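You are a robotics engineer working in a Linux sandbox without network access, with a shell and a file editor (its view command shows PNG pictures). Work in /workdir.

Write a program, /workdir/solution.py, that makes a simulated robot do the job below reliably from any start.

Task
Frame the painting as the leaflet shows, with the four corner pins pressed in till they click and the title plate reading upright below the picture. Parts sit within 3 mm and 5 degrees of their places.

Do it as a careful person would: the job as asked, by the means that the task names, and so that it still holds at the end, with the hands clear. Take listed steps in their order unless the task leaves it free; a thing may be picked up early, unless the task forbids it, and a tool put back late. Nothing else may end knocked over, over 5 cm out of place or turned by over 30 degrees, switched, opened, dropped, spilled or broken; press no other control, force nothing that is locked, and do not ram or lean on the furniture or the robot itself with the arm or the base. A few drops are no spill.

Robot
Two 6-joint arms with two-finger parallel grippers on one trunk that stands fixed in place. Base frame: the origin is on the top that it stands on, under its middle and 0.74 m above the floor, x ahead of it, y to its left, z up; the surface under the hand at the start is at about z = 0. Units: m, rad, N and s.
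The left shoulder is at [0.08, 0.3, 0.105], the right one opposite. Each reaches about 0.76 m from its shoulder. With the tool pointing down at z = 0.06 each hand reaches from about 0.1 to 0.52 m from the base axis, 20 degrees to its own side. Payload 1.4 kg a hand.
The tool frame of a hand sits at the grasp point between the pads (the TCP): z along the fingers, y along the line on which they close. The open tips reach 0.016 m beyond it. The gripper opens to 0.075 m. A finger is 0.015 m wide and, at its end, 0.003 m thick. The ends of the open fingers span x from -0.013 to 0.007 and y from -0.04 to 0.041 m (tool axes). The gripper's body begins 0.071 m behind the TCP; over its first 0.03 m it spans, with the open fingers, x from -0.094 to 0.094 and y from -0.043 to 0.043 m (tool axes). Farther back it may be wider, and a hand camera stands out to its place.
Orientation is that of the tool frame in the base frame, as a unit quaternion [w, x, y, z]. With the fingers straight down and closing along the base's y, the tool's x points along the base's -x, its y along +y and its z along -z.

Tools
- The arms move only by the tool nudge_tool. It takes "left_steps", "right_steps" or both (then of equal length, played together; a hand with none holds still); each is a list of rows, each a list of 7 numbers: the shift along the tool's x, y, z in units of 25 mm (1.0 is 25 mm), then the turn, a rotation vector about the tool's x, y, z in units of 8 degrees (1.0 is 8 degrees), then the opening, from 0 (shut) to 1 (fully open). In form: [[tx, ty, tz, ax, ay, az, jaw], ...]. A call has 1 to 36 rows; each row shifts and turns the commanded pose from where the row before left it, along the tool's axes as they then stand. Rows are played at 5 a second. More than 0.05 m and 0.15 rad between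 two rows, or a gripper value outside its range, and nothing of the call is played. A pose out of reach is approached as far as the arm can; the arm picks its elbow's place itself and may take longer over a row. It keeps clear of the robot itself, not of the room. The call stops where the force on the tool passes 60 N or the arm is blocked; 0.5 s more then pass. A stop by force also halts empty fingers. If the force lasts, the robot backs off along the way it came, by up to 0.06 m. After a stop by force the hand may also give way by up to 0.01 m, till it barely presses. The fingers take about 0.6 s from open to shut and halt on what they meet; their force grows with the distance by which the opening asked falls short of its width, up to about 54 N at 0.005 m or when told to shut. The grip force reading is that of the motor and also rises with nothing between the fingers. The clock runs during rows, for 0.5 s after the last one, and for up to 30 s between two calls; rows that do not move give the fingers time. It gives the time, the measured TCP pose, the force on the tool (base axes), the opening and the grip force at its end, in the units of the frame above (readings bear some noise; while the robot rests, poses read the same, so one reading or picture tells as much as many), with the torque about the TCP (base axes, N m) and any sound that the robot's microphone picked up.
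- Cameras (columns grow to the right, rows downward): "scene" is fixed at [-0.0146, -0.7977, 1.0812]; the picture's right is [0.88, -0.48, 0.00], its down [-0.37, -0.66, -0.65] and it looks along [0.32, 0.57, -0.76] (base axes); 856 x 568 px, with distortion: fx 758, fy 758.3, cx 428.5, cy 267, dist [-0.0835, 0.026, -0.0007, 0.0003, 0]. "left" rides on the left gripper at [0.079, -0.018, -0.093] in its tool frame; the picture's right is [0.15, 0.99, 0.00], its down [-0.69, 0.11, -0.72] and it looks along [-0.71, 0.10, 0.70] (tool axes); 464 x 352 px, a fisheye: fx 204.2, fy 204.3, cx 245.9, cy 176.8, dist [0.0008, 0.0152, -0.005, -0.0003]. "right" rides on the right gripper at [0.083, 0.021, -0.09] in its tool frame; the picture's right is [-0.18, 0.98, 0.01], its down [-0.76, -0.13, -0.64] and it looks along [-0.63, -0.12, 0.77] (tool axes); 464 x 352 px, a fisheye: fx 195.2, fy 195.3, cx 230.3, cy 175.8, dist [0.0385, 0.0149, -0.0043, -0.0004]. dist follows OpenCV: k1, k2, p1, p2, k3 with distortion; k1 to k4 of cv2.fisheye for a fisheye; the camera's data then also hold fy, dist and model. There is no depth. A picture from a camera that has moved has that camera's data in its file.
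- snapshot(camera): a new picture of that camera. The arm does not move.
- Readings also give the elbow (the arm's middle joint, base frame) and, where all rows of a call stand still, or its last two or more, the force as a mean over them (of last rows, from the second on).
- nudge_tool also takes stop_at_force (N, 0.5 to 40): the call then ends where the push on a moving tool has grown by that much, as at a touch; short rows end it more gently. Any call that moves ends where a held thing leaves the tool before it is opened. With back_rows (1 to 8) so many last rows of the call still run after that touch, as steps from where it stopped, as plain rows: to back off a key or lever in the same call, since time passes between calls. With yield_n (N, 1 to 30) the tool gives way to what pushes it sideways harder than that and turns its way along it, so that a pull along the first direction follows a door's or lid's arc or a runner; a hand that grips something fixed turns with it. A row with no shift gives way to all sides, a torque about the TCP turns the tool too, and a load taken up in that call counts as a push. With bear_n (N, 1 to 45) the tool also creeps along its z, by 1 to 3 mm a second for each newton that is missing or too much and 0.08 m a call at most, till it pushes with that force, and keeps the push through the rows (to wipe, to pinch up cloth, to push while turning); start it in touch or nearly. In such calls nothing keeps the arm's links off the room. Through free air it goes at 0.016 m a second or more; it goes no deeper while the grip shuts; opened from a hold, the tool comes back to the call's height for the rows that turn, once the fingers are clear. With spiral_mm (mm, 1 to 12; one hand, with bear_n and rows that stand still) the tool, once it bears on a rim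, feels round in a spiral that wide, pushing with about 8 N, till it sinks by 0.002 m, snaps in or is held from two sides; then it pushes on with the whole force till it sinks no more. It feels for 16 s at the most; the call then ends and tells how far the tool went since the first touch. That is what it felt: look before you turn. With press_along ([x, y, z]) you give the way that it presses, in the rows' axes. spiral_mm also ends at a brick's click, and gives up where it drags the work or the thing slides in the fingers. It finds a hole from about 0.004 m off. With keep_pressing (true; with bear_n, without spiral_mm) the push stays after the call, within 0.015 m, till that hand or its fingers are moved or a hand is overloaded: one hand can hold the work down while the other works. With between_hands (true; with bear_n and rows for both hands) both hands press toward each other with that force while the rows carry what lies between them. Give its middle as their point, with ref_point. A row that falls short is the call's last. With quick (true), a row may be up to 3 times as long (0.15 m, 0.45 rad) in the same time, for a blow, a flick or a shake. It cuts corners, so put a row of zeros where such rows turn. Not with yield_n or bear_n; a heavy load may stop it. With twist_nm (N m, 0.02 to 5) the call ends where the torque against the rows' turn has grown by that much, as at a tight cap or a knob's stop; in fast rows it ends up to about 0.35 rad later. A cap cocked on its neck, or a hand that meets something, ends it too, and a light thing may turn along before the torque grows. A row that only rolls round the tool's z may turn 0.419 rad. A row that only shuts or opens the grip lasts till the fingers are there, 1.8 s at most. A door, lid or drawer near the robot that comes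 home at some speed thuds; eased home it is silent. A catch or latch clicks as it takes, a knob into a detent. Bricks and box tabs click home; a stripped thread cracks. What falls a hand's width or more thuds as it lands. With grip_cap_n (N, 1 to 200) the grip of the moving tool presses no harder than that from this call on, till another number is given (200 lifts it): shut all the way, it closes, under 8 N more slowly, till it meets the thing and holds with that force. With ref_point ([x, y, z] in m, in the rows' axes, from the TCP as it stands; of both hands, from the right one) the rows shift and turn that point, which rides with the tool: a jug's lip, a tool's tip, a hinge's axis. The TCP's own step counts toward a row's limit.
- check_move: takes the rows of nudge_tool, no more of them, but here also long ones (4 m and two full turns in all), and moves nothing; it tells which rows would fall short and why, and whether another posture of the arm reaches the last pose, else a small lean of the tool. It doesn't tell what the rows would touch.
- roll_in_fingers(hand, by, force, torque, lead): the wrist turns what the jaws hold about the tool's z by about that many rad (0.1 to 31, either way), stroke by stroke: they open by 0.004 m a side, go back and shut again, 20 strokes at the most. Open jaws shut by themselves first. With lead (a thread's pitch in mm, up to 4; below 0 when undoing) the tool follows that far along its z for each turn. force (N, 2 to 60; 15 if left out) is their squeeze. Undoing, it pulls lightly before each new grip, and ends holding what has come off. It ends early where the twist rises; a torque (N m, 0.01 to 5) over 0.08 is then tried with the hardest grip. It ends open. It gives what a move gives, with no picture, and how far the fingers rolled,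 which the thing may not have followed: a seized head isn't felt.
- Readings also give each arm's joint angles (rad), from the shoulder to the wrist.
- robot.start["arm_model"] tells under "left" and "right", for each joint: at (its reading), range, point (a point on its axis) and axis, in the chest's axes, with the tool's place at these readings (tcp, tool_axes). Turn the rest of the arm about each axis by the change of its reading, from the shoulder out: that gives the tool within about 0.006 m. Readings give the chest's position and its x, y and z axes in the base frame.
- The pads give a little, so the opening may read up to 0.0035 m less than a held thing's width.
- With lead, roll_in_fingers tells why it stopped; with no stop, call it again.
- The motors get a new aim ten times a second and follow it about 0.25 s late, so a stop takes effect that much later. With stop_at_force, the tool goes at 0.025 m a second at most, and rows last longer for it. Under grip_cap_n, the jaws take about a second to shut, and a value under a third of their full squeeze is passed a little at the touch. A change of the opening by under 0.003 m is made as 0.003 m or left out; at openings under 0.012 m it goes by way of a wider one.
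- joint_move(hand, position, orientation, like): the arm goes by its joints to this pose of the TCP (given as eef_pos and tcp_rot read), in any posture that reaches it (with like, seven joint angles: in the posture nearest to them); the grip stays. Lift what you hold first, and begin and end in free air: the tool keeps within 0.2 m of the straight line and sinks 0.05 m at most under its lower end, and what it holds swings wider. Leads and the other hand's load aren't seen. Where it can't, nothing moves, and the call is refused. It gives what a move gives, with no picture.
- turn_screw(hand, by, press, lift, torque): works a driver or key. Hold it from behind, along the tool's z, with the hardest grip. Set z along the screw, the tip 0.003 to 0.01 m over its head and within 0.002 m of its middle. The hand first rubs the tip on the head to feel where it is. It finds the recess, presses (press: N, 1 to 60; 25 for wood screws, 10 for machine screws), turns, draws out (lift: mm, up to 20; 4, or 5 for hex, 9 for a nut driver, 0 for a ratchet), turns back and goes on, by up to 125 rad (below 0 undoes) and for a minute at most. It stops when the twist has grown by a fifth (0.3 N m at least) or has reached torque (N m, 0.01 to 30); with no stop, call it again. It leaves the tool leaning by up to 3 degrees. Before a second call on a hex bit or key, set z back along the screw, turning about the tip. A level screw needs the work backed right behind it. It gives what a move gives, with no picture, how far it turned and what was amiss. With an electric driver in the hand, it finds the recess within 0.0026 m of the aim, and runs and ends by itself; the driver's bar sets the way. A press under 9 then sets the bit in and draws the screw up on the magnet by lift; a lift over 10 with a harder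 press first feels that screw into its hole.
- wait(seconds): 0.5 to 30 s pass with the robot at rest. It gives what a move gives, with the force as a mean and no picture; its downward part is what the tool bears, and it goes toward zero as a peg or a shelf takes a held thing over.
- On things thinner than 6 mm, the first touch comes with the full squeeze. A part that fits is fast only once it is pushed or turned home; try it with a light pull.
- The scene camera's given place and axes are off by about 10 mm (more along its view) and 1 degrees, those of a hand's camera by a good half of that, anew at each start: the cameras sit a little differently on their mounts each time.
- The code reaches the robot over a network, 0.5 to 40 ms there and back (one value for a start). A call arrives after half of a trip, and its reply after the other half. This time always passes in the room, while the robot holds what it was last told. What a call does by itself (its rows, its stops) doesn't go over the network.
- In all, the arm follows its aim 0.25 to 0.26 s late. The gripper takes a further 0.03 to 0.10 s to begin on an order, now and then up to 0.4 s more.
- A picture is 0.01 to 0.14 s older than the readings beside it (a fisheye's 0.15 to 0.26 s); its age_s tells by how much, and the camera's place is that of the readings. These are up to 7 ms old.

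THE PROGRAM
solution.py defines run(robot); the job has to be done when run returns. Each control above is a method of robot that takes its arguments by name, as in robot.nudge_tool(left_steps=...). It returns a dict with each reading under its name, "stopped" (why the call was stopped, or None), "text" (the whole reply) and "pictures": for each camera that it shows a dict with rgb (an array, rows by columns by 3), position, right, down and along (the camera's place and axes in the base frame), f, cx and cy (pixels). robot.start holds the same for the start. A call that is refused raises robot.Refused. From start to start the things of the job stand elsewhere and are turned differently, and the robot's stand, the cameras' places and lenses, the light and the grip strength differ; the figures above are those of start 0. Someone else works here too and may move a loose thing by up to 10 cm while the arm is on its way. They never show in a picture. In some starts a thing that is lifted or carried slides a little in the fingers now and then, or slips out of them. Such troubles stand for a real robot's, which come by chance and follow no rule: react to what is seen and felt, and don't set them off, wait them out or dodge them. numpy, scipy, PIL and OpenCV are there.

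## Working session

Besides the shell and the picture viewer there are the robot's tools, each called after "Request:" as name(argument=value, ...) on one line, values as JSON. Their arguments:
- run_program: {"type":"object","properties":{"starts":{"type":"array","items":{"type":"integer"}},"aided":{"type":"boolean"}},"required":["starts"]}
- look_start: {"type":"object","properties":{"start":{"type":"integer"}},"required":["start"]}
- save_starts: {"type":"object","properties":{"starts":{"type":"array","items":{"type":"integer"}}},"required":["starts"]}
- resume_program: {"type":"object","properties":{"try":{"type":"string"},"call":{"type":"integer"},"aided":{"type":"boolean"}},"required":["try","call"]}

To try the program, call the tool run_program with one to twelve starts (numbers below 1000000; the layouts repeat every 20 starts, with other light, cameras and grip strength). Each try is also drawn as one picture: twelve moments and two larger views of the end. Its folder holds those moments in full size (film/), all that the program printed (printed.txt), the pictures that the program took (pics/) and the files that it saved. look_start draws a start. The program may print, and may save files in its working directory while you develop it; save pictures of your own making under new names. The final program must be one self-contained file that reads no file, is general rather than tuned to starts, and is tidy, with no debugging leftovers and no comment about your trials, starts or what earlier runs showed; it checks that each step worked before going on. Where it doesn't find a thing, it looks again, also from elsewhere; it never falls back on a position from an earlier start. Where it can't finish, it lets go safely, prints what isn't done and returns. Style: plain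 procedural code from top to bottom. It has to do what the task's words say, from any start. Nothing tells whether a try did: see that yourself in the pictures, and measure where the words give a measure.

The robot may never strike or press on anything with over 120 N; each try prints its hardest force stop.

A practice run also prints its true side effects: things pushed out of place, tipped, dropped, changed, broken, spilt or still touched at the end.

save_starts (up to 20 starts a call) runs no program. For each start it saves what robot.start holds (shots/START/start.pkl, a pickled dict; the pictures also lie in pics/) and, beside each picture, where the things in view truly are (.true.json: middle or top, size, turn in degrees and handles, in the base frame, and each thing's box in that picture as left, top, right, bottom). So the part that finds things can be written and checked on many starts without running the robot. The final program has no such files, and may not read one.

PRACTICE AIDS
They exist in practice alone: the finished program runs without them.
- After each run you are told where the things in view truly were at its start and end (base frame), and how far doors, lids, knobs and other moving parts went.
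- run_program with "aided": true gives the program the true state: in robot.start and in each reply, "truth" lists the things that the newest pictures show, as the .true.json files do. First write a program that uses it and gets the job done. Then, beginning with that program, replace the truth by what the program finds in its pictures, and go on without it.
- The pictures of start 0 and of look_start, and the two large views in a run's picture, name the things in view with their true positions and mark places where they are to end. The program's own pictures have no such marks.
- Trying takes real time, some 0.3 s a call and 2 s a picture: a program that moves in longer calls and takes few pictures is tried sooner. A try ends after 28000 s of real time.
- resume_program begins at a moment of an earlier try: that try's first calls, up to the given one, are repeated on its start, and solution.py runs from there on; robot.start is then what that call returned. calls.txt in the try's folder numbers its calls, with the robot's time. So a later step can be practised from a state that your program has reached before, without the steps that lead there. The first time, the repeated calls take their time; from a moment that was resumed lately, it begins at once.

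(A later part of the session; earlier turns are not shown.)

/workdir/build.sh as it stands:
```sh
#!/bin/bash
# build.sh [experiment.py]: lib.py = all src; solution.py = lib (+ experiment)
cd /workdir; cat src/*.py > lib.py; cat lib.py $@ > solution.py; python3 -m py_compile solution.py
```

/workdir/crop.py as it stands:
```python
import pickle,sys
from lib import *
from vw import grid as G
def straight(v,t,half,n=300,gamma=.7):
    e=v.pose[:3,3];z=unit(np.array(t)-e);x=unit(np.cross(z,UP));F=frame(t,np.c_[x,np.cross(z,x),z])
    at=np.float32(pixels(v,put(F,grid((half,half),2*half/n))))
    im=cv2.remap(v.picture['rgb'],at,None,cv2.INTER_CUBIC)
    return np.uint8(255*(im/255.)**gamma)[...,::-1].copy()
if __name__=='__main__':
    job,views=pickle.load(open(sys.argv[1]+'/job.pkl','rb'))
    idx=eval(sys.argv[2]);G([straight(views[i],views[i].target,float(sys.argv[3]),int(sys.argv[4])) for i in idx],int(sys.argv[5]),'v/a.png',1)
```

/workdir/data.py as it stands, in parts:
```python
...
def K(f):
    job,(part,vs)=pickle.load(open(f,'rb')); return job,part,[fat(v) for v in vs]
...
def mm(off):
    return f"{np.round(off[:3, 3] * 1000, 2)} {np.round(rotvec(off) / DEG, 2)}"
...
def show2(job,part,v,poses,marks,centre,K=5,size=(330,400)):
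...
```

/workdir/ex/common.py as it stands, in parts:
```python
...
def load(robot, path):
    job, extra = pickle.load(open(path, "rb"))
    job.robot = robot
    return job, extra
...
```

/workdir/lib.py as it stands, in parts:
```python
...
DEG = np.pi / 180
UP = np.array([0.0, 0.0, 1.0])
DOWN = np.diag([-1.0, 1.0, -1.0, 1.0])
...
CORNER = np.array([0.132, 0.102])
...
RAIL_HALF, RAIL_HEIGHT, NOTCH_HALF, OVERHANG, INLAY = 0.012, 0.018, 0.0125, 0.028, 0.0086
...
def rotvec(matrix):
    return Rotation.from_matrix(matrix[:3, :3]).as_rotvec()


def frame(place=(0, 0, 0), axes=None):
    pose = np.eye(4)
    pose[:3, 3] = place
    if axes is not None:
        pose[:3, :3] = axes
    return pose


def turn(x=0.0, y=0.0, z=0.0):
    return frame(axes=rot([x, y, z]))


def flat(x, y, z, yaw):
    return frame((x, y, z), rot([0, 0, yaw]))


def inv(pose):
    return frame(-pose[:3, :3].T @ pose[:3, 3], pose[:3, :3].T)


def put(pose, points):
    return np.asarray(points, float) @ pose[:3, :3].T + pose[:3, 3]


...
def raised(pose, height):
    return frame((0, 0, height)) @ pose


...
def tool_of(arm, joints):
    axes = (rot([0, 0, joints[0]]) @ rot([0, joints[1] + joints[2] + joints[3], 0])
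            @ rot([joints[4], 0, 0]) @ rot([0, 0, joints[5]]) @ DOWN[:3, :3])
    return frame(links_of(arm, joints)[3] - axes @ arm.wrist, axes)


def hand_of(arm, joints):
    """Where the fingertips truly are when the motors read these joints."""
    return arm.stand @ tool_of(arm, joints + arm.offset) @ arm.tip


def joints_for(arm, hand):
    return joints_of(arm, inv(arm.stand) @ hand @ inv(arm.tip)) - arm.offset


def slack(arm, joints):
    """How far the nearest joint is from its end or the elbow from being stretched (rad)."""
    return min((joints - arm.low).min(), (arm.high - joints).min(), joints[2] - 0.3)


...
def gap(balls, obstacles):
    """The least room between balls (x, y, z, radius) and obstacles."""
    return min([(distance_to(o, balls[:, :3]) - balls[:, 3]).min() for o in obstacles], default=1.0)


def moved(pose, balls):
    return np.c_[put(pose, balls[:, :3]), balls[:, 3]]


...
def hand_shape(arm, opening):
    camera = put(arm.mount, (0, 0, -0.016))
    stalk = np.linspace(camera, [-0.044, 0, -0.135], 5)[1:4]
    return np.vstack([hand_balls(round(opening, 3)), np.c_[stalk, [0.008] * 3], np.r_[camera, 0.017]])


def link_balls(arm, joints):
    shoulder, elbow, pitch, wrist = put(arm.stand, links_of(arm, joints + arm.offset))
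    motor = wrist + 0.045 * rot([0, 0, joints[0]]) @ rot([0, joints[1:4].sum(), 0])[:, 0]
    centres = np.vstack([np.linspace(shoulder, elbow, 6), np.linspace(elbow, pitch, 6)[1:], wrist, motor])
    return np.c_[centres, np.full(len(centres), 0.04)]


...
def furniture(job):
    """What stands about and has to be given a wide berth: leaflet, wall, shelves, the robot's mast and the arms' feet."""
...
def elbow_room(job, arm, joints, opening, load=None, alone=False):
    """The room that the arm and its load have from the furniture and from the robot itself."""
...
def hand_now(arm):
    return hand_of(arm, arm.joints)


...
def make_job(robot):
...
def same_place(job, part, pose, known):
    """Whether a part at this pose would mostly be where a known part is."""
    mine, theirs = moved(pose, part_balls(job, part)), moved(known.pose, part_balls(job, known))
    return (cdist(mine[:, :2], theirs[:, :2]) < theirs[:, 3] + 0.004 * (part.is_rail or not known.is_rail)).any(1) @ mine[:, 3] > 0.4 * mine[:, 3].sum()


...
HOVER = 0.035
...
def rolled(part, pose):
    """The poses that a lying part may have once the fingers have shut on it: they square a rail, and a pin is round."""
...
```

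```bash
cd /workdir; sed -n '/sort_long_rails/,$p' runs/045_start33/out.txt | cut -c1-260 | head -70
```

```text
=== MARK sort_long_rails call 69 t 153.2 real 108 cpu 25
plan long rail [-0.236 -0.02  -0.009] (6.9, True)
  not at its place long rail 0.13
take long rail left score 0.71 [ -9.27 -46.64   9.08] [0.57 0.36 1.44] cost 6.9 [ 0.58 -0.07 -0.81]
plan long rail [-0.188 -0.006 -0.008] (6.9, True)
take long rail left score 0.78 [-0.01  0.75  0.11] [-0.37 -0.04 -0.5 ] cost 6.9 [ 0.58 -0.07 -0.81]
  opening 0.0217 0.0225 [-0.46 -0.97  0.2 ] [0.03 0.29 0.19]
  in hand 0.47 [ 3.73 -0.54 -3.44] [-0.94  1.15 -0.91] 0.0217
  see long rail True [[6.8, 0.3, -0.2], [6.8, -0.3, -0.1]]
   T  paint [ 1.  0. -3.] long  [7. 1. 9.] y0 t0
TROUBLE the long rail does not lie along the canvas
=== MARK lay_long_rail call 107 t 241.3 real 198 cpu 42
plan long rail [0.006 0.094 0.   ] (5.4, True)
take long rail right score 0.77 [ 1.55 -1.87 -0.56] [0.09 0.01 0.27] cost 5.4 [ 0.04  0.31 -0.95]
  opening 0.0217 0.0225 [0.92 0.53 0.95] [0.07 0.05 0.1 ]
  in hand 0.66 [-1.56 -0.41  2.17] [-0.21 -0.24 -0.52] 0.0217
  see long rail True [[-1.0, -1.1, -0.3], [-1.0, -1.1, -0.1]]
   T  paint [-0. -0. -3.] long  [-1. -0.  9.] y0 t0
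=== MARK lay_long_rail call 133 t 286.6 real 232 cpu 44
plan long rail [-0.281 -0.012 -0.009] (2.6, True)
take long rail left score 0.82 [ 8.54  1.57 -1.39] [-0.12 -0.   -0.26] cost 2.6 [ 0.15 -0.02 -0.99]
  opening 0.0217 0.0225 [ 0.04 -0.1   0.9 ] [0.17 0.44 0.35]
  in hand 0.77 [ 4.89 -1.04  0.55] [0.04 0.43 0.23] 0.0217
  see long rail True [[16.0, -0.1, -0.3], [16.0, 0.2, -0.2]]
   T  paint [-3.  1. -2.] drill [16. -0.  9.] y0 t0 | long  [-1. -0.  9.] y0 t0
TROUBLE the long rail does not lie along the canvas
=== MARK lay_long_rail call 164 t 347.7 real 273 cpu 46
plan long rail [ 0.015 -0.098  0.   ] (3.2, True)
take long rail right score 0.8 [ 2.21 -1.15 -0.45] [-0.02  0.02 -0.19] cost 3.2 [ 0.02  0.16 -0.99]
  opening 0.0215 0.0225 [0.48 0.74 1.37] [-0.04  0.17 -0.1 ]
  in hand 0.84 [0.26 0.03 0.  ] [-0.43  0.48  0.27] 0.0215
  see long rail True [[-1.9, -0.0, -0.2], [-1.9, 0.2, -0.3]]
   T  paint [-1.  3. -2.] drill [-2. -0.  9.] y0 t0 | long  [-1. -0.  9.] y0 t0
=== MARK lay_long_rail call 191 t 402.3 real 312 cpu 48
plan short rail [ 0.307 -0.045 -0.008] (2.9, True)
take short rail right score 0.81 [ 1.11  0.28 -0.23] [-0.04 -0.01 -0.34] cost 2.9 [ 0.16 -0.02 -0.99]
  opening 0.0217 0.0225 [-0.41  0.59 -0.29] [-0.01  0.17 -0.03]
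  in hand 0.43 [-0.33 -0.19  0.14] [0.03 1.07 0.36] 0.0217
   lowered [  5.1 -12.   17.1] 1.17   swept [ -4.7 -11.4  16.3] -1.06   down [ -5.5 -13.1   8.1] 0.07   back [  2.6 -13.1   8.8] -0.41  see short rail True [[1.5, -12.8, 7.6], [3.2, -12.8, 7.9]]
   T  paint [-0.  2. -1.] drill [ 2. -1.  9.] y0 t0 | long  [3. 0. 9.] y0 t0 | short [  3. -12.  17.] y0 t0
  poke right [ 0.04  0.17 -0.98] [0.25 0.95 0.17] [ 0.4 -0.4 -0.6] [-3.22 -1.65  0.11]
  see short rail True [[2.1, 0.1, -1.0], [3.0, 0.1, -0.3]]
   T  paint [-2.  2. -1.] drill [2. 0. 9.] y0 t0 | long  [3. 0. 9.] y0 t0 | short [3. 1. 9.] y0 t0
=== MARK lay_short_rail call 237 t 490.9 real 393 cpu 53
plan short rail [ 0.189 -0.009 -0.008] (3.4, True)
take short rail right score 0.85 [ 3.25  1.07 -0.96] [0.04 0.   0.04] cost 3.4 [ 0.31 -0.04 -0.95]
  opening 0.0217 0.0225 [ 0.62 -0.76  0.53] [ 0.17  0.08 -0.15]
  in hand 0.81 [-1.37 -0.38  3.48] [ 0.17  3.33 -0.17] 0.0217
   lowered [ -7.8 -11.7  17.6] 0.45   swept [  3.  -11.3  14.1] 0.07   down [ -1.1 -11.4  16. ] 0.32   back [ -2.8 -11.3  16.3] 0.57  see short rail False [[-1.3, -11.4, 16.0], [-3.2, -11.4, 16.7]]
   T  paint [-1.  2. -2.] drill [2. 0. 9.] y0 t0 | long  [2. 0. 9.] y0 t0 | short [ -1. -14.  22.] y0 t33 | short [3. 2. 9.] y0 t0
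TROUBLE the short rail does not lie as it should
=== MARK lay_short_rail call 267 t 551.5 real 443 cpu 56
plan short rail [-0.129 -0.013  0.016] (2.6, True)
  not at its place short rail 0.25
take short rail left score 0.63 [-16.26  -4.96  23.81] [ 1.69 -2.96  0.54] cost 2.6 [ 0.2  -0.05 -0.98]
  not at its place short rail 0.32
  not at its place short rail 0.36
plan short rail [-0.124 -0.025 -0.005] (10.4, True)
  not at its place short rail 0.47
take short rail left score 0.66 [ -63.22 -269.52   14.34] [0.26 0.79 0.52] cost 10.4 [ 0.15 -0.02 -0.99]
plan short rail [ 0.126 -0.004 -0.   ] None
TROUBLE the short rail lies where no hand can get at it
=== MARK lay_short_rail call 327 t 740.2 real 568 cpu 87
plan short rail [ 0.126 -0.003 -0.   ] None
TROUBLE the short rail lies where no hand can get at it
=== MARK lay_short_rail call 329 t 743.4 real 571 cpu 88
plan short rail [ 0.127  0.001 -0.   ] None
TROUBLE the short rail lies where no hand can get at it
=== MARK lay_short_rail call 332 t 753.2 real 577 cpu 89
plan short rail [ 0.128 -0.004 -0.   ] None
```

```bash
cd /workdir && for n in 28 26 22; do echo == $n; sed -n '/sort_long_rails/,/corner pin/p' runs/045_start$n/out.txt | grep -v -E "^plan|opening" | cut -c1-330 | head -44; done
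```

```text
== 28
=== MARK sort_long_rails call 90 t 220.4 real 194 cpu 37
take long rail left score 0.72 [ 0.47  0.31 -0.4 ] [-0.21  0.02 -0.22] cost 6.3 [ 0.58 -0.06 -0.81]
  in hand 0.54 [-1.83 -0.12  4.39] [ 0.1  -0.02  0.4 ] 0.0214
  see long rail True [[-2.1, 0.0, -0.3], [-2.1, -0.6, -0.1]]
   T  paint [-1. -1. -2.] long  [-3.  0.  8.] y0 t0
=== MARK lay_long_rail call 120 t 284.7 real 252 cpu 47
  not at its place long rail 0.32
take long rail left score 0.82 [1.25 1.55 0.75] [-0.58  1.86 -0.56] cost 2.9 [-0.03  0.02 -1.  ]
  in hand 0.77 [ 1.5  -0.51  0.47] [-0.14  1.91 -0.14] 0.0213
  see long rail True [[0.8, 0.7, -0.1], [0.8, -1.2, -0.2]]
   T  paint [-1. -2. -4.] drill [ 1. -0.  8.] y0 t0 | long  [-3.  0.  8.] y0 t0
=== MARK lay_long_rail call 151 t 345.8 real 303 cpu 50
take short rail right score 0.85 [ 0.78 -1.87 -0.19] [0.12 0.03 0.52] cost 3.2 [ 0.16  0.01 -0.99]
  in hand 0.67 [0.06 0.18 2.1 ] [-0.12  0.05 -0.37] 0.0214
   lowered [  6.7 -12.2  17.5] 1.28   swept [ -4.8 -10.6  15.8] -0.88   down [ -5.1 -12.9   8.4] 1.02   back [  3.3 -11.4   8. ] 0.01  see short rail True [[2.1, -14.7, 7.8], [3.1, -14.7, 7.5]]
   T  paint [-1.  1. -3.] drill [ 2. -0.  8.] y0 t0 | long  [2. 2. 8.] y0 t0 | short [  3. -14.  17.] y0 t0
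  poke right [ 0.09  0.15 -0.98] [0.49 0.85 0.17] [1.3 0.3 0.5] [-3.07 -1.89 -0.38]
  see short rail True [[1.9, 0.5, -0.8], [2.7, 0.5, -0.7]]
   T  paint [-2.  1. -2.] drill [ 2. -0.  8.] y1 t0 | long  [2. 2. 8.] y0 t0 | short [2. 2. 8.] y0 t0
=== MARK lay_short_rail call 196 t 439.6 real 384 cpu 55
take short rail right score 0.83 [ 0.85  0.2  -0.21] [0.2  0.03 0.61] cost 3.6 [ 0.31 -0.03 -0.95]
  in hand 0.77 [-1.12  0.1   2.18] [ 0.13  0.07 -0.31] 0.0215
   lowered [ -7.6 -12.5  17.2] 1.33   swept [  4.  -11.5  14.3] 0.15   down [ 1.7 -7.6 20.4] 7.03   back [ 0.3 -9.4 20.2] 13.77  see short rail False [[0.9, -10.0, 16.3], [0.7, -10.2, 24.1]]
   T  paint [ 0. -1. -3.] drill [4. 0. 8.] y0 t0 | long  [4. 2. 8.] y0 t0 | short [ 3. -6. 20.] y0 t28 | short [4. 1. 8.] y0 t0
TROUBLE the short rail does not lie as it should
=== MARK lay_short_rail call 229 t 507.1 real 448 cpu 58
  not at its place short rail 0.35
take short rail left score 0.73 [-7.7   0.2  23.85] [-2.78  4.57  0.18] cost 2.5 [ 0.14  0.03 -0.99]
take short rail left score 0.71 [-8.1   2.03  1.21] [-0.08  0.   -0.44] cost 3.2 [ 0.16 -0.02 -0.99]
  not at its place short rail 0.48
  poke left [-0.08 -0.49 -0.87] [-0.13 -0.86  0.5 ] [ 0.3  0.1 -0.5] [ 3.18  2.12 -1.19]
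  not at its place short rail 0.12
  not at its place short rail 0.11
=== MARK lay_short_rail call 262 t 605.1 real 517 cpu 79
Traceback (most recent call last):
  File "solution.py", line 2253, in run
    main(Counting(robot, globals().get("CALL", 0)))
    ~~~~^^^^^^^^^^^^^^^^^^^^^^^^^^^^^^^^^^^^^^^^^^^
  File "solution.py", line 2265, in main
    whole(robot)
    ~~~~~^^^^^^^
  File "solution.py", line 2146, in run
    frame_painting(job)
    ~~~~~~~~~~~~~~^^^^^
== 26
=== MARK sort_long_rails call 68 t 165.5 real 146 cpu 26
take long rail left score 0.74 [-2.29 -1.38  1.2 ] [-0.2  0.  -0.3] cost 5.0 [ 0.44  0.1  -0.89]
  in hand 0.64 [-2.66  2.12  1.82] [-0.65  0.35 -1.23] 0.0222
  see long rail True [[1.1, -0.4, -0.1], [1.1, -0.8, -0.2]]
   T  paint [-2. -1. -2.] long  [1. 0. 9.] y0 t0
=== MARK lay_long_rail call 98 t 219.5 real 190 cpu 29
take long rail left score 0.78 [ 2.55  0.23 -0.42] [ 0.03 -0.01  0.31] cost 2.6 [ 0.16  0.01 -0.99]
  in hand 0.77 [-6.7  -0.63  1.45] [-0.18  0.95 -0.37] 0.0222
  see long rail True [[-0.8, 0.6, -0.1], [-0.8, 0.3, -0.1]]
   T  paint [-1.  0. -0.] drill [-1. -0.  9.] y0 t0 | long  [0. 0. 9.] y0 t0
=== MARK lay_long_rail call 128 t 277.5 real 232 cpu 31
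take short rail right score 0.91 [ 1.93  1.33 -0.34] [0.01 0.   0.23] cost 2.7 [ 0.16  0.   -0.99]
  in hand 0.71 [-3.11  0.21  1.97] [-0.22  0.34 -0.42] 0.0222
   lowered [  7.2 -12.5  17.4] 0.94   swept [ -3.3 -10.1  17.4] -1.19   down [ -3.4 -11.2   9. ] 1.93   back [  2.4 -10.7   9.6] 0.98  see short rail True [[0.5, -10.4, 8.0], [2.9, -10.5, 8.3]]
   T  paint [ 1. -0. -1.] drill [-1.  1.  9.] y0 t0 | long  [3. 2. 9.] y0 t0 | short [  1. -11.  17.] y-1 t0
  poke right [ 0.09  0.15 -0.98] [0.49 0.85 0.17] [ 1.5 -0.4 -1.1] [-3.93 -2.5  -0.18]
  see short rail True [[1.1, 0.5, -0.3], [2.4, 0.5, -0.1]]
   T  paint [-1.  1.  0.] drill [1. 1. 9.] y0 t0 | long  [3. 2. 9.] y0 t0 | short [2. 1. 9.] y0 t0
=== MARK lay_short_rail call 175 t 369.4 real 305 cpu 36
take short rail right score 0.9 [ 4.48  1.15 -1.4 ] [-0.13  0.   -0.43] cost 3.1 [-0.12 -0.28 -0.95]
  in hand 0.9 [-5.24  0.    1.42] [ 0.03  1.04 -0.09] 0.0226
   lowered [ -6.5 -12.   17.6] -1.82   swept [  4.7 -10.6  14.5] -0.29   down [  4.9 -10.6  16.5] -2.37   back [ -2.4 -11.9  15.5] -2.32  see short rail True [[-1.1, -10.6, 8.2], [-4.5, -10.8, 15.3]]
   T  paint [ 2. -1.  1.] drill [-1. -0.  9.] y0 t0 | long  [3. 2. 9.] y0 t0 | short [1. 2. 9.] y-1 t0 | short [ -4. -11.  21.] y1 t3
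TROUBLE the short rail does not drop into the notches
=== MARK lay_short_rail call 210 t 443.0 real 370 cpu 38
take short rail left score 0.75 [-0.69  0.74 -0.17] [-0.03 -0.45 -0.27] cost 2.8 [ 0.35  0.04 -0.94]
  in hand 0.55 [-5.13 -0.26  3.44] [ 0.05  0.51 -0.02] 0.0222
   lowered [ -7.2 -12.2  17.8] 0.97   swept [  4.3 -10.7  16. ] -0.83   down [  3.6 -13.5   8.8] -0.62   back [ -2.2 -12.3   9.3] -1.19  see short rail True [[-0.5, -19.4, 7.2], [-0.7, -19.4, 7.9]]
   T  paint [ 1. -1. -0.] drill [-0. -0.  9.] y0 t0 | long  [-2.  2.  9.] y0 t0 | short [-0.  1.  9.] y0 t0 | short [ -2. -20.  17.] y0 t0
  poke left [-0.04  0.17 -0.98] [-0.25  0.95  0.17] [-0.7  0.   0.4] [-2.9   2.14 -0.05]
  see short rail True [[-0.4, 1.1, -0.7], [-0.7, 1.1, -0.6]]
   T  paint [-0. -2. -0.] drill [-1.  1.  9.] y0 t0 | long  [-1.  1.  9.] y0 t0 | short [-0.  0.  9.] y0 t0 | short [-1.  2.  9.] y0 t0
=== MARK lay_short_rail call 255 t 522.3 real 436 cpu 42
== 22
=== MARK sort_long_rails call 69 t 166.1 real 117 cpu 28
take long rail left score 0.74 [-0.72 -0.48  0.34] [-0.19  0.07 -0.09] cost 6.6 [ 0.58 -0.1  -0.81]
  in hand 0.72 [-2.12 -0.31  4.64] [0.02 0.03 0.44] 0.0215
  see long rail True [[-0.3, -0.3, -0.2], [-0.3, -0.5, -0.1]]
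   T  paint [-1. -2. -3.] long  [-1. -0.  9.] y0 t0
=== MARK lay_long_rail call 103 t 233.4 real 180 cpu 37
take long rail left score 0.83 [ 7.37  0.58 -1.13] [-0.11  0.   -0.44] cost 2.6 [ 0.16 -0.02 -0.99]
  in hand 0.81 [-7.97 -0.34  4.11] [-0.37  1.97 -0.08] 0.0212
  see long rail True [[1.3, 0.6, -0.2], [1.3, 0.5, -0.2]]
   T  paint [-2. -0. -3.] drill [1. 0. 9.] y0 t0 | long  [-1. -0.  9.] y0 t0
=== MARK lay_long_rail call 136 t 295.6 real 229 cpu 39
take short rail right score 0.9 [ 1.43 -0.48 -0.54] [-0.01 -0.    0.04] cost 3.2 [ 0.31 -0.02 -0.95]
  in hand 0.7 [-0.62 -0.03  1.39] [-0.06 -0.04  0.3 ] 0.0215
   lowered [  7.4 -12.   16.9] 1.0   swept [ -3.1 -10.8  17.7] -1.08   down [ -4.  -12.8   8.3] 1.8   back [  2.5 -11.7   8.5] 0.04  see short rail True [[-1.1, -13.6, 6.8], [2.0, -13.6, 7.8]]
   T  paint [-0. -1. -3.] drill [-1.  0.  9.] y0 t0 | long  [2. 1. 9.] y0 t0 | short [  0. -12.  17.] y-1 t0
  poke right [ 0.09  0.15 -0.98] [0.49 0.85 0.17] [0.3 0.  0.6] [-2.72 -2.62 -0.09]
  see short rail True [[-0.1, 0.2, -0.6], [2.0, 0.2, -0.4]]
   T  paint [-3.  0. -3.] drill [1. 0. 9.] y0 t0 | long  [0. 1. 9.] y0 t0 | short [1. 2. 9.] y-1 t0
=== MARK lay_short_rail call 185 t 388.3 real 314 cpu 43
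take short rail right score 0.9 [ 0.46 -0.85 -0.13] [0.03 0.01 0.03] cost 3.5 [ 0.3  -0.05 -0.95]
   ! 196 {} stopped in row 10 (right hand): the held thing left the tool; the commanded pose is now the measured one
TROUBLE the short rail slipped out of the fingers
=== MARK lay_short_rail call 198 t 417.1 real 335 cpu 46
take short rail right score 0.9 [-0.08 -0.17 -0.01] [0.05 0.01 0.06] cost 3.5 [ 0.3  -0.05 -0.95]
  in hand 0.82 [-2.2  -0.38  2.96] [0.17 1.84 0.1 ] 0.0215
   lowered [ -6.8 -10.   16.3] 0.48   swept [  4.3 -13.3  15.9] -0.08   down [  3.7 -10.6  15.8] -1.45   back [  2.4 -12.9  14.5] 5.19  see short rail True [[0.4, -3.1, 7.7], [2.8, -3.1, 7.8]]
   T  paint [-0.  1. -2.] drill [2. 0. 9.] y0 t0 | long  [2. 1. 9.] y0 t0 | short [ 1. -4. 17.] y-1 t0 | short [2. 2. 9.] y-1 t0
  poke left [-0.09  0.15 -0.98] [-0.49  0.85  0.17] [-2.3  0.6 -0.3] [-3.29  2.39 -0.56]
  see short rail True [[0.8, 0.8, 2.3], [2.1, 0.8, 1.9]]
   T  paint [-1. -2. -2.] drill [1. 0. 9.] y0 t0 | long  [2. 1. 9.] y0 t0 | short [ 2.  1. 12.] y0 t8 | short [2. 1. 9.] y0 t0
  draw short rail left 0.0015 [-8.6 -0.6 -3. ]
  see short rail True [[-0.1, 0.8, 1.5], [1.0, 0.8, 1.9]]
   T  paint [ 0. -1. -2.] drill [2. 0. 9.] y0 t0 | long  [0. 1. 9.] y0 t0 | short [ 1.  0. 11.] y0 t8 | short [1. 2. 9.] y0 t0
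  draw short rail left 0.0015 [-9.3 -0.1 -3.1]
  see short rail True [[-1.1, 1.2, -0.0], [0.2, 1.2, -0.7]]
   T  paint [-2. -2. -2.] drill [-1.  0.  9.] y0 t0 | long  [0. 1. 9.] y0 t0 | short [-1.  2.  9.] y0 t0 | short [-0.  0.  9.] y0 t0
=== MARK lay_short_rail call 304 t 639.0 real 522 cpu 59
```

```bash
cd /workdir && cat > t41.py <<'E'
from data import *
for f in ("m267","m327"):
    job,_=pickle.load(open(f'runs/045_start33/{f}.pkl','rb'))
    for p in job.parts[:4]: print(f,p.kind,p.done,p.seat is not None, None if p.pose is None else mm(inv(job.painting)@p.pose))
for n in (33,28,26,22):
  for f in sorted(glob.glob(f'runs/045_start{n}/k*_hand.pkl')):
    job,part,vs=K(f)
    if part.kind!='short': continue
    arm=vs[0].arm; pose=inv(job.painting)@hand_now(arm)@part.grip
    g=job.painting@raised(pose,-HOVER); l=raised(rolled(part,g)[0],-.008)
    print(n,f[-13:],arm.name,pose[:3,3].round(3),[round(slack(arm,joints_for(arm,q@inv(part.grip))),2) for q in (g,l)], joints_for(arm,l@inv(part.grip)))
print(arm.low,arm.high)
E
python3 t41.py
```

```text
m267 long True True [-0.95 94.52 -0.18] [-0.   -0.03  0.01]
m267 long True True [ -1.88 -95.54  -0.23] [0.06 0.01 0.07]
m267 short False True [-126.55  -11.31   16.34] [ 1.64  1.32 90.55]
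m267 short True True [126.34   0.18  -0.62] [ 0.17 -0.17 89.71]
m327 long True True [-0.95 94.52 -0.18] [-0.   -0.03  0.01]
m327 long True True [ -1.88 -95.54  -0.23] [0.06 0.01 0.07]
m327 short False False [126.06  -2.29   0.07] [-0.03  0.03 90.51]
m327 short True True [126.34   0.18  -0.62] [ 0.17 -0.17 89.71]
33 k023_hand.pkl right [ 0.125 -0.011  0.053] [np.float64(0.34), np.float64(0.6)] [ 0.492  0.371  1.494 -1.965 -0.1   -0.559]
33 k028_hand.pkl right [-0.124 -0.011  0.054] [np.float64(0.65), np.float64(-0.3)] [ 0.96   1.221  0.002 -1.358 -0.297 -1.009]
28 k016_hand.pkl right [ 0.122 -0.011  0.053] [np.float64(0.28), np.float64(0.54)] [ 0.466  0.426  1.39  -1.901 -0.08  -0.564]
28 k021_hand.pkl right [-0.127 -0.01   0.052] [np.float64(0.58), np.float64(-0.3)] [ 0.925  1.223  0.002 -1.349 -0.267 -1.013]
26 k013_hand.pkl right [ 0.13  -0.01   0.053] [np.float64(0.42), np.float64(0.61)] [ 0.456  0.459  1.361 -1.971 -0.073 -0.324]
26 k018_hand.pkl right [-0.123 -0.009  0.052] [np.float64(0.64), np.float64(0.06)] [ 0.959  1.045  0.357 -1.62  -0.258 -0.824]
26 k022_hand.pkl left [-0.129 -0.015  0.054] [np.float64(0.45), np.float64(0.72)] [-0.53   0.314  1.584 -2.085  0.179  0.554]
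22 k013_hand.pkl right [ 0.124 -0.011  0.051] [np.float64(0.44), np.float64(0.7)] [ 0.525  0.308  1.562 -2.069 -0.149 -0.551]
22 k020_hand.pkl right [-0.125 -0.013  0.054] [np.float64(0.62), np.float64(-0.3)] [ 0.98   1.206  0.001 -1.313 -0.249 -1.005]
[-2.583 -1.536 -0.206 -4.437 -1.536 -2.06 ] [ 3.019  2.06   2.814 -1.365  1.536  2.059]
```

```bash
cd /workdir && cat > t41.py <<'E'
from data import *
job,_=pickle.load(open(f'runs/045_start33/m327.pkl','rb'))
a,b=job.parts[2:4]; print(same_place(job,a,a.pose,b))
ims=[]
for f in sorted(glob.glob(f'runs/045_start33/k0[23]*.pkl'))[9:16]:
    job,part,vs=K(f); print(f[-14:], round(part.score,2), mm(inv(job.painting)@part.pose))
    if len(ims)<6: ims.append(cv2.resize(np.uint8(255*(vs[0].picture['rgb'][...,::-1]/255.)**.7),None,fx=1,fy=1))
cv2.imwrite('v/a.png',np.vstack([np.hstack(ims[:3]),np.hstack(ims[3:])]))
E
python3 t41.py
```

```text
True
/k029_rail.pkl 0.85 [-126.55  -11.31   16.34] [ 1.64  1.32 90.55]
k030_again.pkl 0.41 [-126.55  -11.31   16.34] [ 1.64  1.32 90.55]
k031_again.pkl 0.25 [-128.69  -13.43   16.13] [ 2.04  2.29 90.68]
k032_again.pkl 0.32 [-123.86    6.6    -4.93] [ 3.16 -1.29 89.95]
k033_again.pkl 0.36 [-147.83  -12.01   13.77] [74.66 73.31 68.14]
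k034_again.pkl 0.47 [-124.01  -26.01   -4.86] [ 0.19 -0.24 89.62]
k035_again.pkl 0.64 [147.05  36.84 -10.39] [-0.56  0.25 89.06]
```

View /workdir/v/a.png

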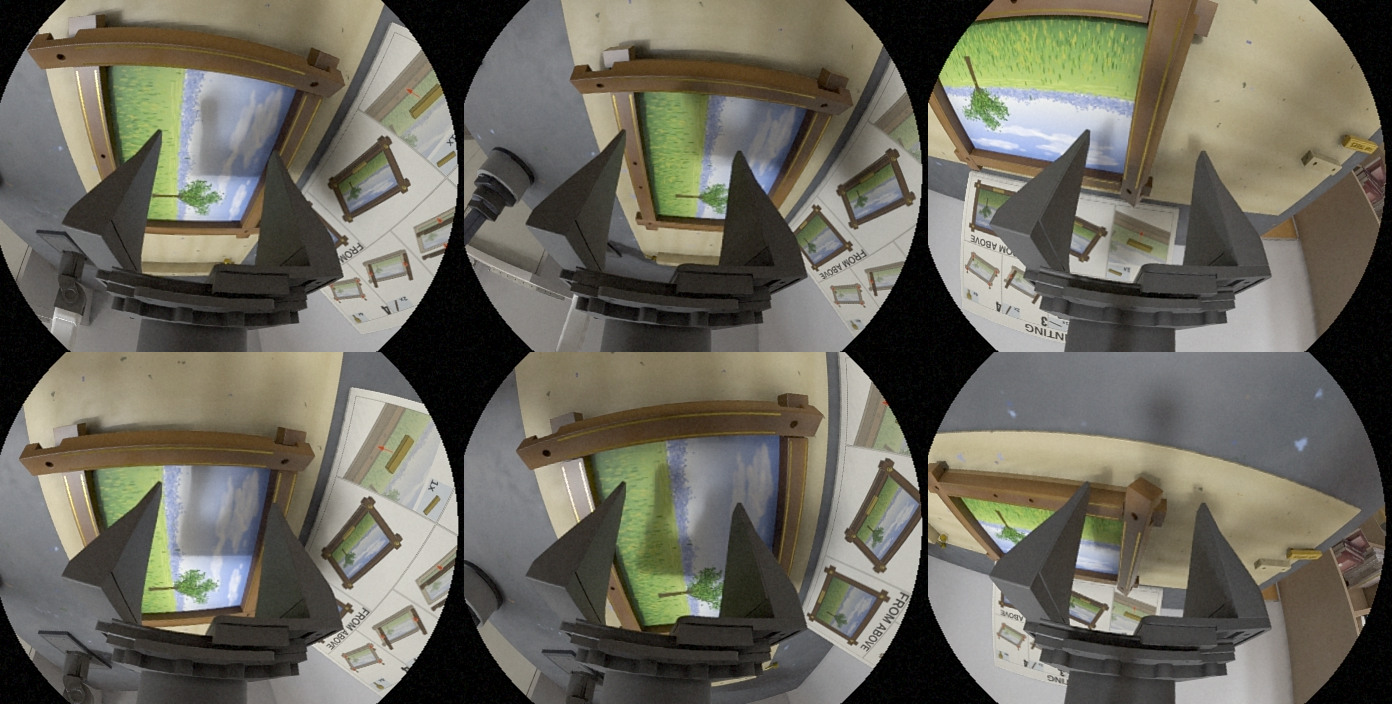

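```bash
cd /workdir && sed -n '/call 304/,$p' runs/045_start22/out.txt | cut -c1-420 | head -70
```

```text
=== MARK lay_short_rail call 304 t 639.0 real 522 cpu 59
plan corner pin [ 0.375 -0.139 -0.001] (3.6, True)
TROUBLE the right arm was held up: out of reach
=== MARK set_pin call 331 t 722.3 real 580 cpu 76
plan corner pin [ 0.377 -0.14  -0.001] (3.6, True)
take corner pin right score 0.85 [-0.02 -1.11 -0.09] [-0.03 -0.01  0.04] cost 3.6 [ 0.44  0.39 -0.81]
  opening 0.0144 0.0151 [-0.65 -0.39  0.62] [-0.06 -0.45 -0.47]
  in hand 0.82 [ 0.09  0.21 -0.15] [-0.02  0.23  0.15] 0.0144
    view right True [[5.8, 3.7, -1.8]] [  9. -11.   4.]    view left True [[-1.5, -0.4, 1.0]] [ -9. -19.  12.]  sight 0.78 [ 3.94 -0.35 30.29] [ 0.19 -1.15  0.09] change [ 3.19  0.98 -2.18] [ 0.01  0.86 -0.02]
  dip 3 [ 0.3 -0.2  2.3] 0.5 0 ->[-0.4  0.9  1.2] 2[-1.6  0.3  0.5] 2[-3.1  0.9 -0.1] 4[-4.2  2.4 -0.5] 5[-4.5  2.5 -0.9] 6[-4.8  2.6 -1. ] 6[-5.2  1.8 -0.7] 4[-5.2  1.6 -0.8] 4[-4.3  2.4 -1.1] 5[-3.6  2.1 -1.2] 4[-2.9  1.9 -1.3] 4   T  paint [-1. -1. -2.] corne [-4.  3. 34.] y-15 t7
    view right False [[-3.9, 0.7, -0.1]] [  7. -10.   1.]    view left True [] [-16.   8.   7.]    view left True [[1.0, -0.9, -0.6]] [-10. -13.   7.]  sight 0.89 [-10.02  -6.9   22.28] [-0.96  3.81 -0.01] change [-2.27  1.81 -0.75] [ 0.01  3.49 -0.04]
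  dip 8 [0.5 0.5 0.6] 1.1 0 ->[-0.3 -0.2 -1.6] 0[ 0.6  0.1 -3.5] 2[ 0.8  0.1 -4.5] 4[-0.8  0.7 -6.2] 7[-2.7  2.2 -7.7] 7[ -2.7   1.8 -11. ] 6[ -2.6   1.8 -12.4] 7[ -2.7   1.8 -13.9] 10   T  paint [-1. -1. -2.] corne [-1.  2. 20.] y-13 t10
   T  paint [-1. -1. -2.] corne [-2.  2. 20.] y-12 t10
  press left 0.74 [-3.01 -0.63 11.02] [-1.13  4.01  0.06] [ 0.  0. -1.] 0.0   T  paint [ 2. -1. -3.] corne [-1.  1. 19.] y-10 t9
TROUBLE the corner pin is not in its hole
=== MARK set_pin call 409 t 859.7 real 765 cpu 82
plan corner pin [ 0.504 -0.173 -0.005] (5.0, False)
take corner pin right score 0.88 [-0.87  1.46 -0.05] [ 0.   -0.04  0.03] cost 5.0 [ 0. -0. -1.]
  opening 0.0142 0.0151 [-0.05 -0.48  0.43] [-0.01 -0.16  0.08]
  in hand 0.85 [-0.39 -0.09 -0.12] [-0.    0.14 -0.  ] 0.0142
plan corner pin [ 0.342 -0.187 -0.004] (3.7, True)
TROUBLE the right arm was held up: out of reach
=== MARK set_pin call 431 t 915.6 real 812 cpu 97
TROUBLE the right arm was held up: out of reach
=== MARK set_pin call 432 t 918.0 real 814 cpu 98
plan corner pin [ 0.341 -0.185 -0.005] (3.7, True)
TROUBLE the right arm was held up: out of reach
=== MARK set_pin call 435 t 925.9 real 821 cpu 101
TROUBLE the right arm was held up: out of reach
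=== MARK set_pin call 436 t 928.6 real 824 cpu 102
=== MARK withdraw call 439 t 937.2 real 828 cpu 102
```

```bash
cd /workdir && sed -n '/call 255/,$p' runs/045_start26/out.txt | cut -c1-380 | head -64
```

```text
=== MARK lay_short_rail call 255 t 522.3 real 436 cpu 42
plan corner pin [ 0.333 -0.037 -0.001] (6.0, False)
take corner pin right score 0.77 [-0.07  0.53  0.03] [ 0.26  0.02 -0.52] cost 6.0 [ 0.15 -0.43 -0.89]
  opening 0.0148 0.0156 [-1.6   0.09  0.4 ] [ 0.21 -0.15  0.08]
  in hand 0.71 [ 0.07 -0.35 -0.31] [-0.02 -0.06  0.16] 0.0148
plan corner pin [ 0.468 -0.181 -0.005] (3.5, True)
take corner pin right score 0.92 [-0.18 -1.89 -0.14] [ 1.6  -0.01 -2.17] cost 3.5 [ 0.53  0.27 -0.81]
  opening 0.0152 0.0156 [-1.4   1.34  0.78] [-0.05 -0.34  0.35]
  in hand 0.82 [ 1.55  0.25 -0.02] [ 0.01  0.51 -0.04] 0.0152
    view right True [[-1.8, -0.1, 0.6]] [12. -5.  3.]    view left True [[-0.4, -0.7, 0.2]] [-11. -13.  10.]  sight 0.77 [-1.14 -1.68 32.21] [0.73 0.03 0.07] change [-0.72  1.13  0.32] [ 0.1   0.32 -0.28]
  dip 6 [0.2 0.2 1.6] 0.3 2 ->[-0.4  0.7 -0.6] 2[-0.4 -0.5 -2.7] 2[-0.   1.1 -5.4] 3[-1.4  1.6 -6.8] 5[-2.5  1.3 -7.4] 7[-4.   2.4 -8.4] 9[-4.7  3.1 -9.3] 10[ -5.8   2.9 -10.4] 7[ -5.1   3.1 -11.8] 7[ -4.3   4.7 -12.5] 6[ -4.3   4.  -13.9] 6   T  paint [ 2.  1. -1.] corne [-1.  1. 21.] y43 t8
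    view right False [] [13. -5. -0.]    view left True [] [-15.   5.  11.]    view left True [] [-18.  -1.   8.]    view left True [] [-16.   1.   9.]  sight 0.52 [ 2.03  0.75 11.71] [2.66 5.09 0.57] change [-0.29 -0.23 -0.51] [ 0.   -0.19  0.02]
  dip 6 [-0.4  0.2  1.2] 0.5 -5 ->[ 0.9 -2.1 -1.5] -3[ 1.2 -0.5 -2.6] -3[ 1.3 -0.7 -5.8] -2[-0.   1.1 -9. ] -1[ -1.7   1.9 -10.5] 1[ -3.4   3.3 -10.2] 3[ -5.    3.3 -10.7] 5   T  paint [ 2.  0. -1.] corne [-2.  2. 22.] y42 t1
    view right False [] [13. -5.  1.]    view left True [] [-18.   2.  11.]    view left True [] [-17.   3.   9.]    view left True [] [-19.   2.  11.]  sight 0.68 [ 2.27  1.8  10.82] [-0.01 -1.15 -0.32] change [ 1.15 -1.05  0.53] [ 0.   -0.05  0.03]
  dip 4 [ 0.5 -0.  -5.4] 0.7 -6 ->[ 0.9 -0.4 -6.7] -2[  1.9  -1.2 -10.9] 0[ -1.    2.5 -11.7] 2[ -3.6   3.5 -11.1] 3   T  paint [ 2. -1. -1.] corne [-2.  2. 23.] y42 t1
    view right False [] [13. -5.  2.]    view left True [] [-18.   1.  10.]    view left True [] [-14.  13.  10.]    view left True [] [-24.  -2.  13.]  sight 0.71 [ 2.29  1.05 12.46] [-0.53 -2.42 -0.57] change [-0.71  0.06 -0.73] [-0.01 -0.39  0.07]
  dip 7 [-0.1  0.2  0.5] 1.2 -7 ->[ 0.4 -0.2 -0.3] -5[ 1.6 -1.2 -2.7] -2[ 1.8 -2.  -5.9] -2[ 0.  -0.6 -8.3] -2[ -1.3   1.  -10. ] 0[ -4.1   3.3 -10.1] 3   T  paint [ 2. -1. -1.] corne [-3.  3. 23.] y41 t3
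    view right False [[-0.4, 0.1, -1.3]] [13. -5.  2.]    view left True [] [-18.  -6.  10.]    view left False [] [-11. -12.   7.]    view left True [[-3.4, 1.0, -1.0]] [-18.  -4.  11.]  sight 0.76 [ 1.57  0.2  10.97] [-0.79 -3.81 -0.93] change [0.94 0.49 2.35] [ 0.03 -1.03 -0.08]
  dip 9 [ 0.  -0.3  0.5] 0.7 -4 ->[ 0.1 -0.3 -1.4] -3[ 0.2 -0.3 -2.9] -2[-0.4  0.1 -5.1] -2[-0.6 -0.3 -7.1] -1[ -0.3  -0.4 -11. ] -1[ -2.9   3.1 -11.3] 1[ -5.6   4.8 -12.1] 4[ -7.6   4.8 -12.4] 5[ -7.3   5.5 -12. ] 4[ -7.6   5.7 -11.9] 3[ -7.2   5.4 -12.7] 2   T  paint [ 2.  1. -1.] corne [-2.  3. 23.] y42 t5
    view right False [[1.3, 2.7, -2.0]] [13. -5.  0.]    view left False [[0.4, 3.2, -1.6]] [-15. -11.  10.]  sight 0.76 [ 1.79  1.57 11.13] [ 1.88  2.28 -0.37] change [ 1.13 -0.93 -1.91] [ 0.04  1.3  -0.13]
  dip 6 [ 0.3 -0.2 -3.3] 0.7 -8 ->[ 0.7 -0.5 -4.6] -5[ 2.1 -1.6 -7.9] -2[  0.5  -1.  -11.1] -1[ -2.7   2.1 -11.5] 1   T  paint [ 1. -1. -1.] corne [-2.  1. 23.] y42 t3
   T  paint [ 1. -1. -1.] corne [-2.  1. 23.] y42 t3
  press left 0.85 [-0.49  0.75  8.03] [ 2.09  7.73 -0.52] [ 0.  0. -1.] 0.0152[-1  0 -1] 6[-1 -1 -4] 10[ 0 -1 -5] 18[-1 -1 -7] 24[ -1  -1 -12] 22[ -2  -3 -13] 27[ -2  -3 -15] 31[ -3  -4 -16] 39[ -2  -4 -17] 45   T  paint [ 3. -1.  1.] corne [-0. -1. 13.] y41 t1
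  press left 0.82 [-1.06  0.49  3.47] [ 2.28  6.27 -0.48] [ 0.  0. -1.] 0.0152[ 0  1 -1] 11   ! 482 {'heard': 'snap'} None
[ 0  1 -2] 18   T  paint [ 4. -1.  1.] corne [-0. -0. 12.] y41 t1
=== MARK set_pin call 486 t 934.9 real 928 cpu 79
plan corner pin [ 0.484  0.38  -0.004] None
TROUBLE the corner pin lies where no hand can get at it
=== MARK set_pin call 489 t 947.8 real 936 cpu 80
TROUBLE no camera can get near the corner pin
=== MARK set_pin call 490 t 955.0 real 940 cpu 81
TROUBLE no camera can get near the corner pin
=== MARK set_pin call 490 t 955.0 real 941 cpu 82
TROUBLE no camera can get near the corner pin
=== MARK set_pin call 490 t 955.0 real 942 cpu 83
TROUBLE no camera can get near the corner pin
=== MARK set_pin call 490 t 955.0 real 943 cpu 84
TROUBLE no camera can get near the corner pin
=== MARK set_pin call 490 t 955.0 real 944 cpu 85
=== MARK withdraw call 492 t 962.0 real 946 cpu 85
```

```bash
cd /workdir && cat > t42.py <<'E'
from data import *
import sys
rows=[]
for f in sys.argv[1:]:
    job,part,vs=K(f)
    arm=next(a for a in job.arms if a.held is not None)
    pose=hand_now(arm)@part.grip
    loc=put(inv(job.painting),pose[:3,3]); seat=frame(np.r_[np.sign(loc[:2])*CORNER,RAIL_HEIGHT]*job.scale)
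    hole=put(job.painting,seat[:3,3])
    for v in vs[:2]: rows.append(show2(job,part,v,[pose],hole[None],hole+UP*.015,K=4,size=(330,380)))
cv2.imwrite('v/a.png',np.vstack([np.hstack((rows[i:i+4]+[rows[0]*0]*4)[:4]) for i in range(0,len(rows),4)]))
E
python3 t42.py $(ls runs/045_start22/k*sight.pkl | head -2) $(ls runs/045_start26/k*sight.pkl | head -1) $(ls runs/041_start4/k*sight.pkl | head -1)
```

```text
(no output)
```

View /workdir/v/a.png

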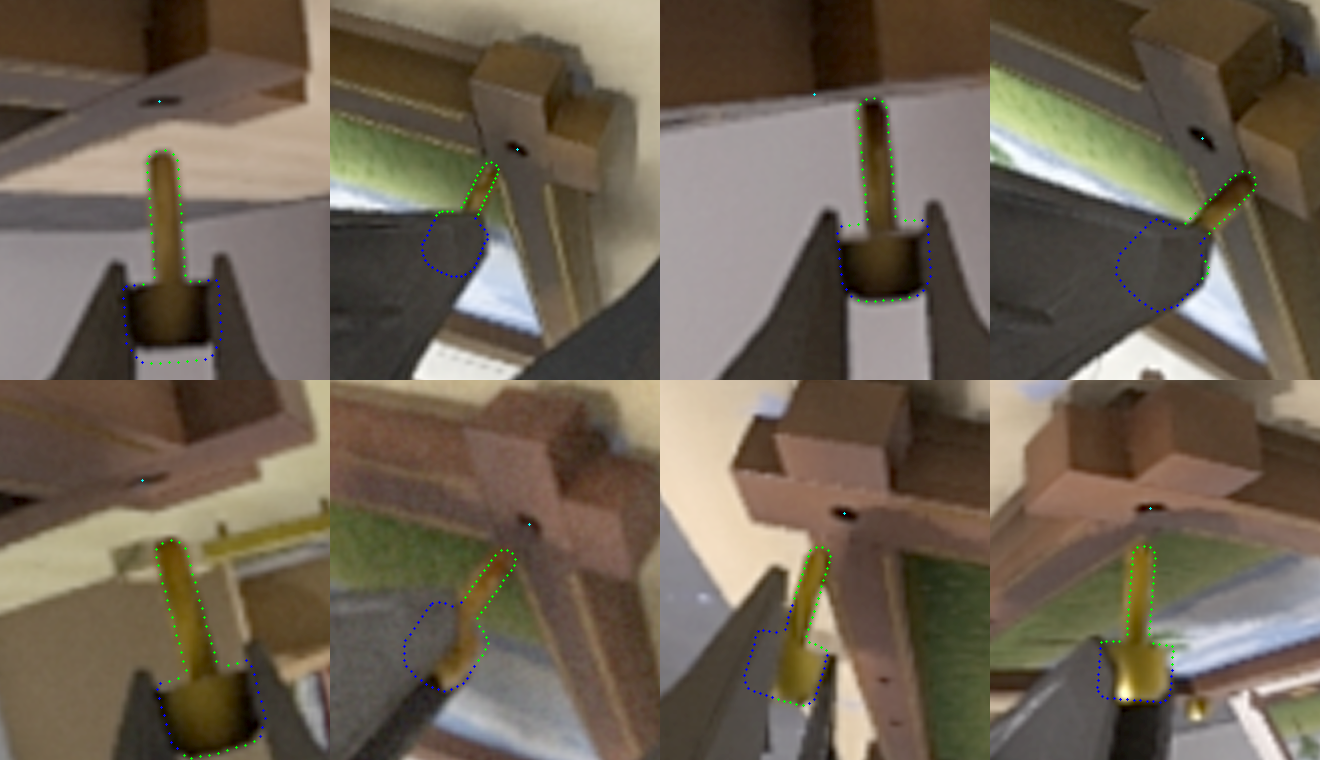

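```bash
cd /workdir && cat > t41.py <<'E'
from data import *
for f in ("m331","m431","m432","m435","m436"):
    job,_=pickle.load(open(f'runs/045_start22/{f}.pkl','rb'))
    a=job.arms[1]; print(f,a.joints,hand_now(a)[:3,3],hand_now(a)[:3,2],round(slack(a,a.joints),2), round(elbow_room(job,a,a.joints,.075),3))
print(a.low,a.high,a.offset)
E
python3 t41.py; sed -n '328,332p;429,437p' runs/045_start22/calls.txt
```

```text
m331 [-1.176 -0.192  2.285 -1.798  0.58  -1.07 ] [ 0.214 -0.361  0.046] [ 0.416  0.392 -0.821] 0.43 0.03
m431 [ 0.794 -0.056  2.216 -1.641 -0.399  0.768] [ 0.177 -0.313  0.043] [ 0.008 -0.586 -0.811] 0.28 0.012
m432 [ 0.792 -0.058  2.219 -1.643 -0.403  0.761] [ 0.177 -0.313  0.043] [ 0.011 -0.587 -0.809] 0.28 0.012
m435 [ 0.742 -0.199  2.233 -1.695 -0.373  0.754] [ 0.183 -0.307  0.042] [ 0.072 -0.466 -0.882] 0.33 0.014
m436 [ 0.74  -0.194  2.233 -1.693 -0.373  0.754] [ 0.182 -0.308  0.042] [ 0.067 -0.471 -0.88 ] 0.33 0.013
[-2.583 -1.536 -0.206 -4.437 -1.536 -2.06 ] [ 3.019  2.06   2.814 -1.365  1.536  2.059] [ 0.003  0.003 -0.001 -0.049 -0.02  -0.054]
328 712.1 s nudge_tool
329 712.1 s snapshot
330 721.1 s nudge_tool
331 722.3 s nudge_tool
332 731.8 s nudge_tool
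429 912.6 s nudge_tool
430 912.6 s snapshot
431 915.6 s nudge_tool
432 918.0 s nudge_tool
433 922.7 s nudge_tool
434 922.7 s snapshot
435 925.9 s nudge_tool
436 928.6 s nudge_tool
437 930.1 s nudge_tool
```

```bash
cd /workdir && cat > ex/selfc.py <<'E'
def main(robot):
    job = make_job(robot); R = job.arms[1]; rng = np.random.default_rng(1); out = []
    while len(out) < 260:
        b, r, h, lean, side, roll = rng.uniform([-1.5, 0.08, 0.01, -0.5, -0.6, -2], [1.5, 0.25, 0.12, 0.9, 0.6, 2])
        hand = flat(*R.base[:2], h, b) @ frame((r, 0, 0)) @ turn(y=-lean) @ turn(x=side) @ turn(z=roll) @ DOWN
        j = joints_for(R, hand)
        if slack(R, j) < 0.08: continue
        balls, links = moved(hand_of(R, j), hand_shape(R, .04)), link_balls(R, j)[:6]
        a = (cdist(balls[:, :3], links[:, :3]) - balls[:, 3, None] - links[:, 3]).min(); f = gap(balls, furniture(job)[-1:])
        if not -0.005 < min(a, f) < 0.07: continue
        goal = tool_of(R, j); off = inv(R.aim) @ goal
        rep = robot.r.check_move(right_steps=[np.r_[off[:3, 3] / .025, rotvec(off) / (8 * DEG), 1].tolist()])
        out.append((j, a, f, rep["text"]))
    pickle.dump(out, open("o.pkl", "wb"))
E
./build.sh ex/common.py ex/selfc.py
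```

```text
(no output)
```

Request:
run_program(starts=[2], aided=true)

```text
start 2: the program ran to its end; ended at 2 s after 260 calls; force stops 0; side effects: none; picture: runs/048_start2/film.png
truly, at the start (base frame, m): drilled frame rail middle [0.421, 0.276, 0.012], turned 174.0 degrees; long frame rail middle [0.412, 0.228, 0.012], turned 170.0 degrees; short frame rail middle [0.232, -0.174, 0.012], turned -9.0 degrees; short frame rail middle [0.365, -0.277, 0.012], turned 175.0 degrees; title plate middle [0.316, 0.34, 0.011], turned -10.0 degrees; corner pin middle [0.22, -0.387, 0.011], turned 140.0 degrees; corner pin middle [0.42, -0.403, 0.011], turned -23.0 degrees; corner pin middle [0.445, -0.323, 0.011], turned 137.0 degrees; corner pin middle [0.235, -0.348, 0.011], turned 42.0 degrees; framing board middle [0.392, -0.001, 0.015], turned -96.0 degrees; mounted painting middle [0.392, -0.001, 0.009], turned -96.0 degrees; framing leaflet middle [0.66, -0.031, 0.122], turned -96.0 degrees
truly, at the end (base frame, m): drilled frame rail middle [0.421, 0.276, 0.012], turned 174.0 degrees; long frame rail middle [0.412, 0.228, 0.012], turned 170.0 degrees; short frame rail middle [0.232, -0.174, 0.012], turned -9.0 degrees; short frame rail middle [0.365, -0.277, 0.012], turned 175.0 degrees; title plate middle [0.316, 0.34, 0.011], turned -10.0 degrees; corner pin middle [0.22, -0.387, 0.011], turned 140.0 degrees; corner pin middle [0.42, -0.403, 0.011], turned -23.0 degrees; corner pin middle [0.445, -0.323, 0.011], turned 137.0 degrees; corner pin middle [0.235, -0.348, 0.011], turned 42.0 degrees; framing board middle [0.392, -0.001, 0.015], turned -96.0 degrees; mounted painting middle [0.392, -0.001, 0.009], turned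 -96.0 degrees; framing leaflet middle [0.66, -0.031, 0.122], turned -96.0 degrees
```

```bash
cd /workdir && cat runs/048_start2/out.txt; python3 -c "
import pickle,collections,re,numpy as np
o=pickle.load(open('runs/048_start2/o.pkl','rb'))
c=collections.Counter(re.sub(r'[-\d.]+','#',t)[:260] for *_,t in o)
for k,v in c.most_common(6): print(v,k)
"
```

```text
198 every row is in reach
34 right hand would fall short: row # (row #: the arm would meet the robot's body; short by # m and # rad; no clear posture reaches the last pose from here; it does with the tool turned by [#, #, #] rad about the base axes)
23 right hand would fall short: row # (row #: the arm would meet the robot's body; short by # m and # rad; no clear posture reaches the last pose from here)
5 right hand would fall short: row # (row #: the arm would meet the robot's body; short by # m and # rad; another posture of the arm reaches the last pose)
```

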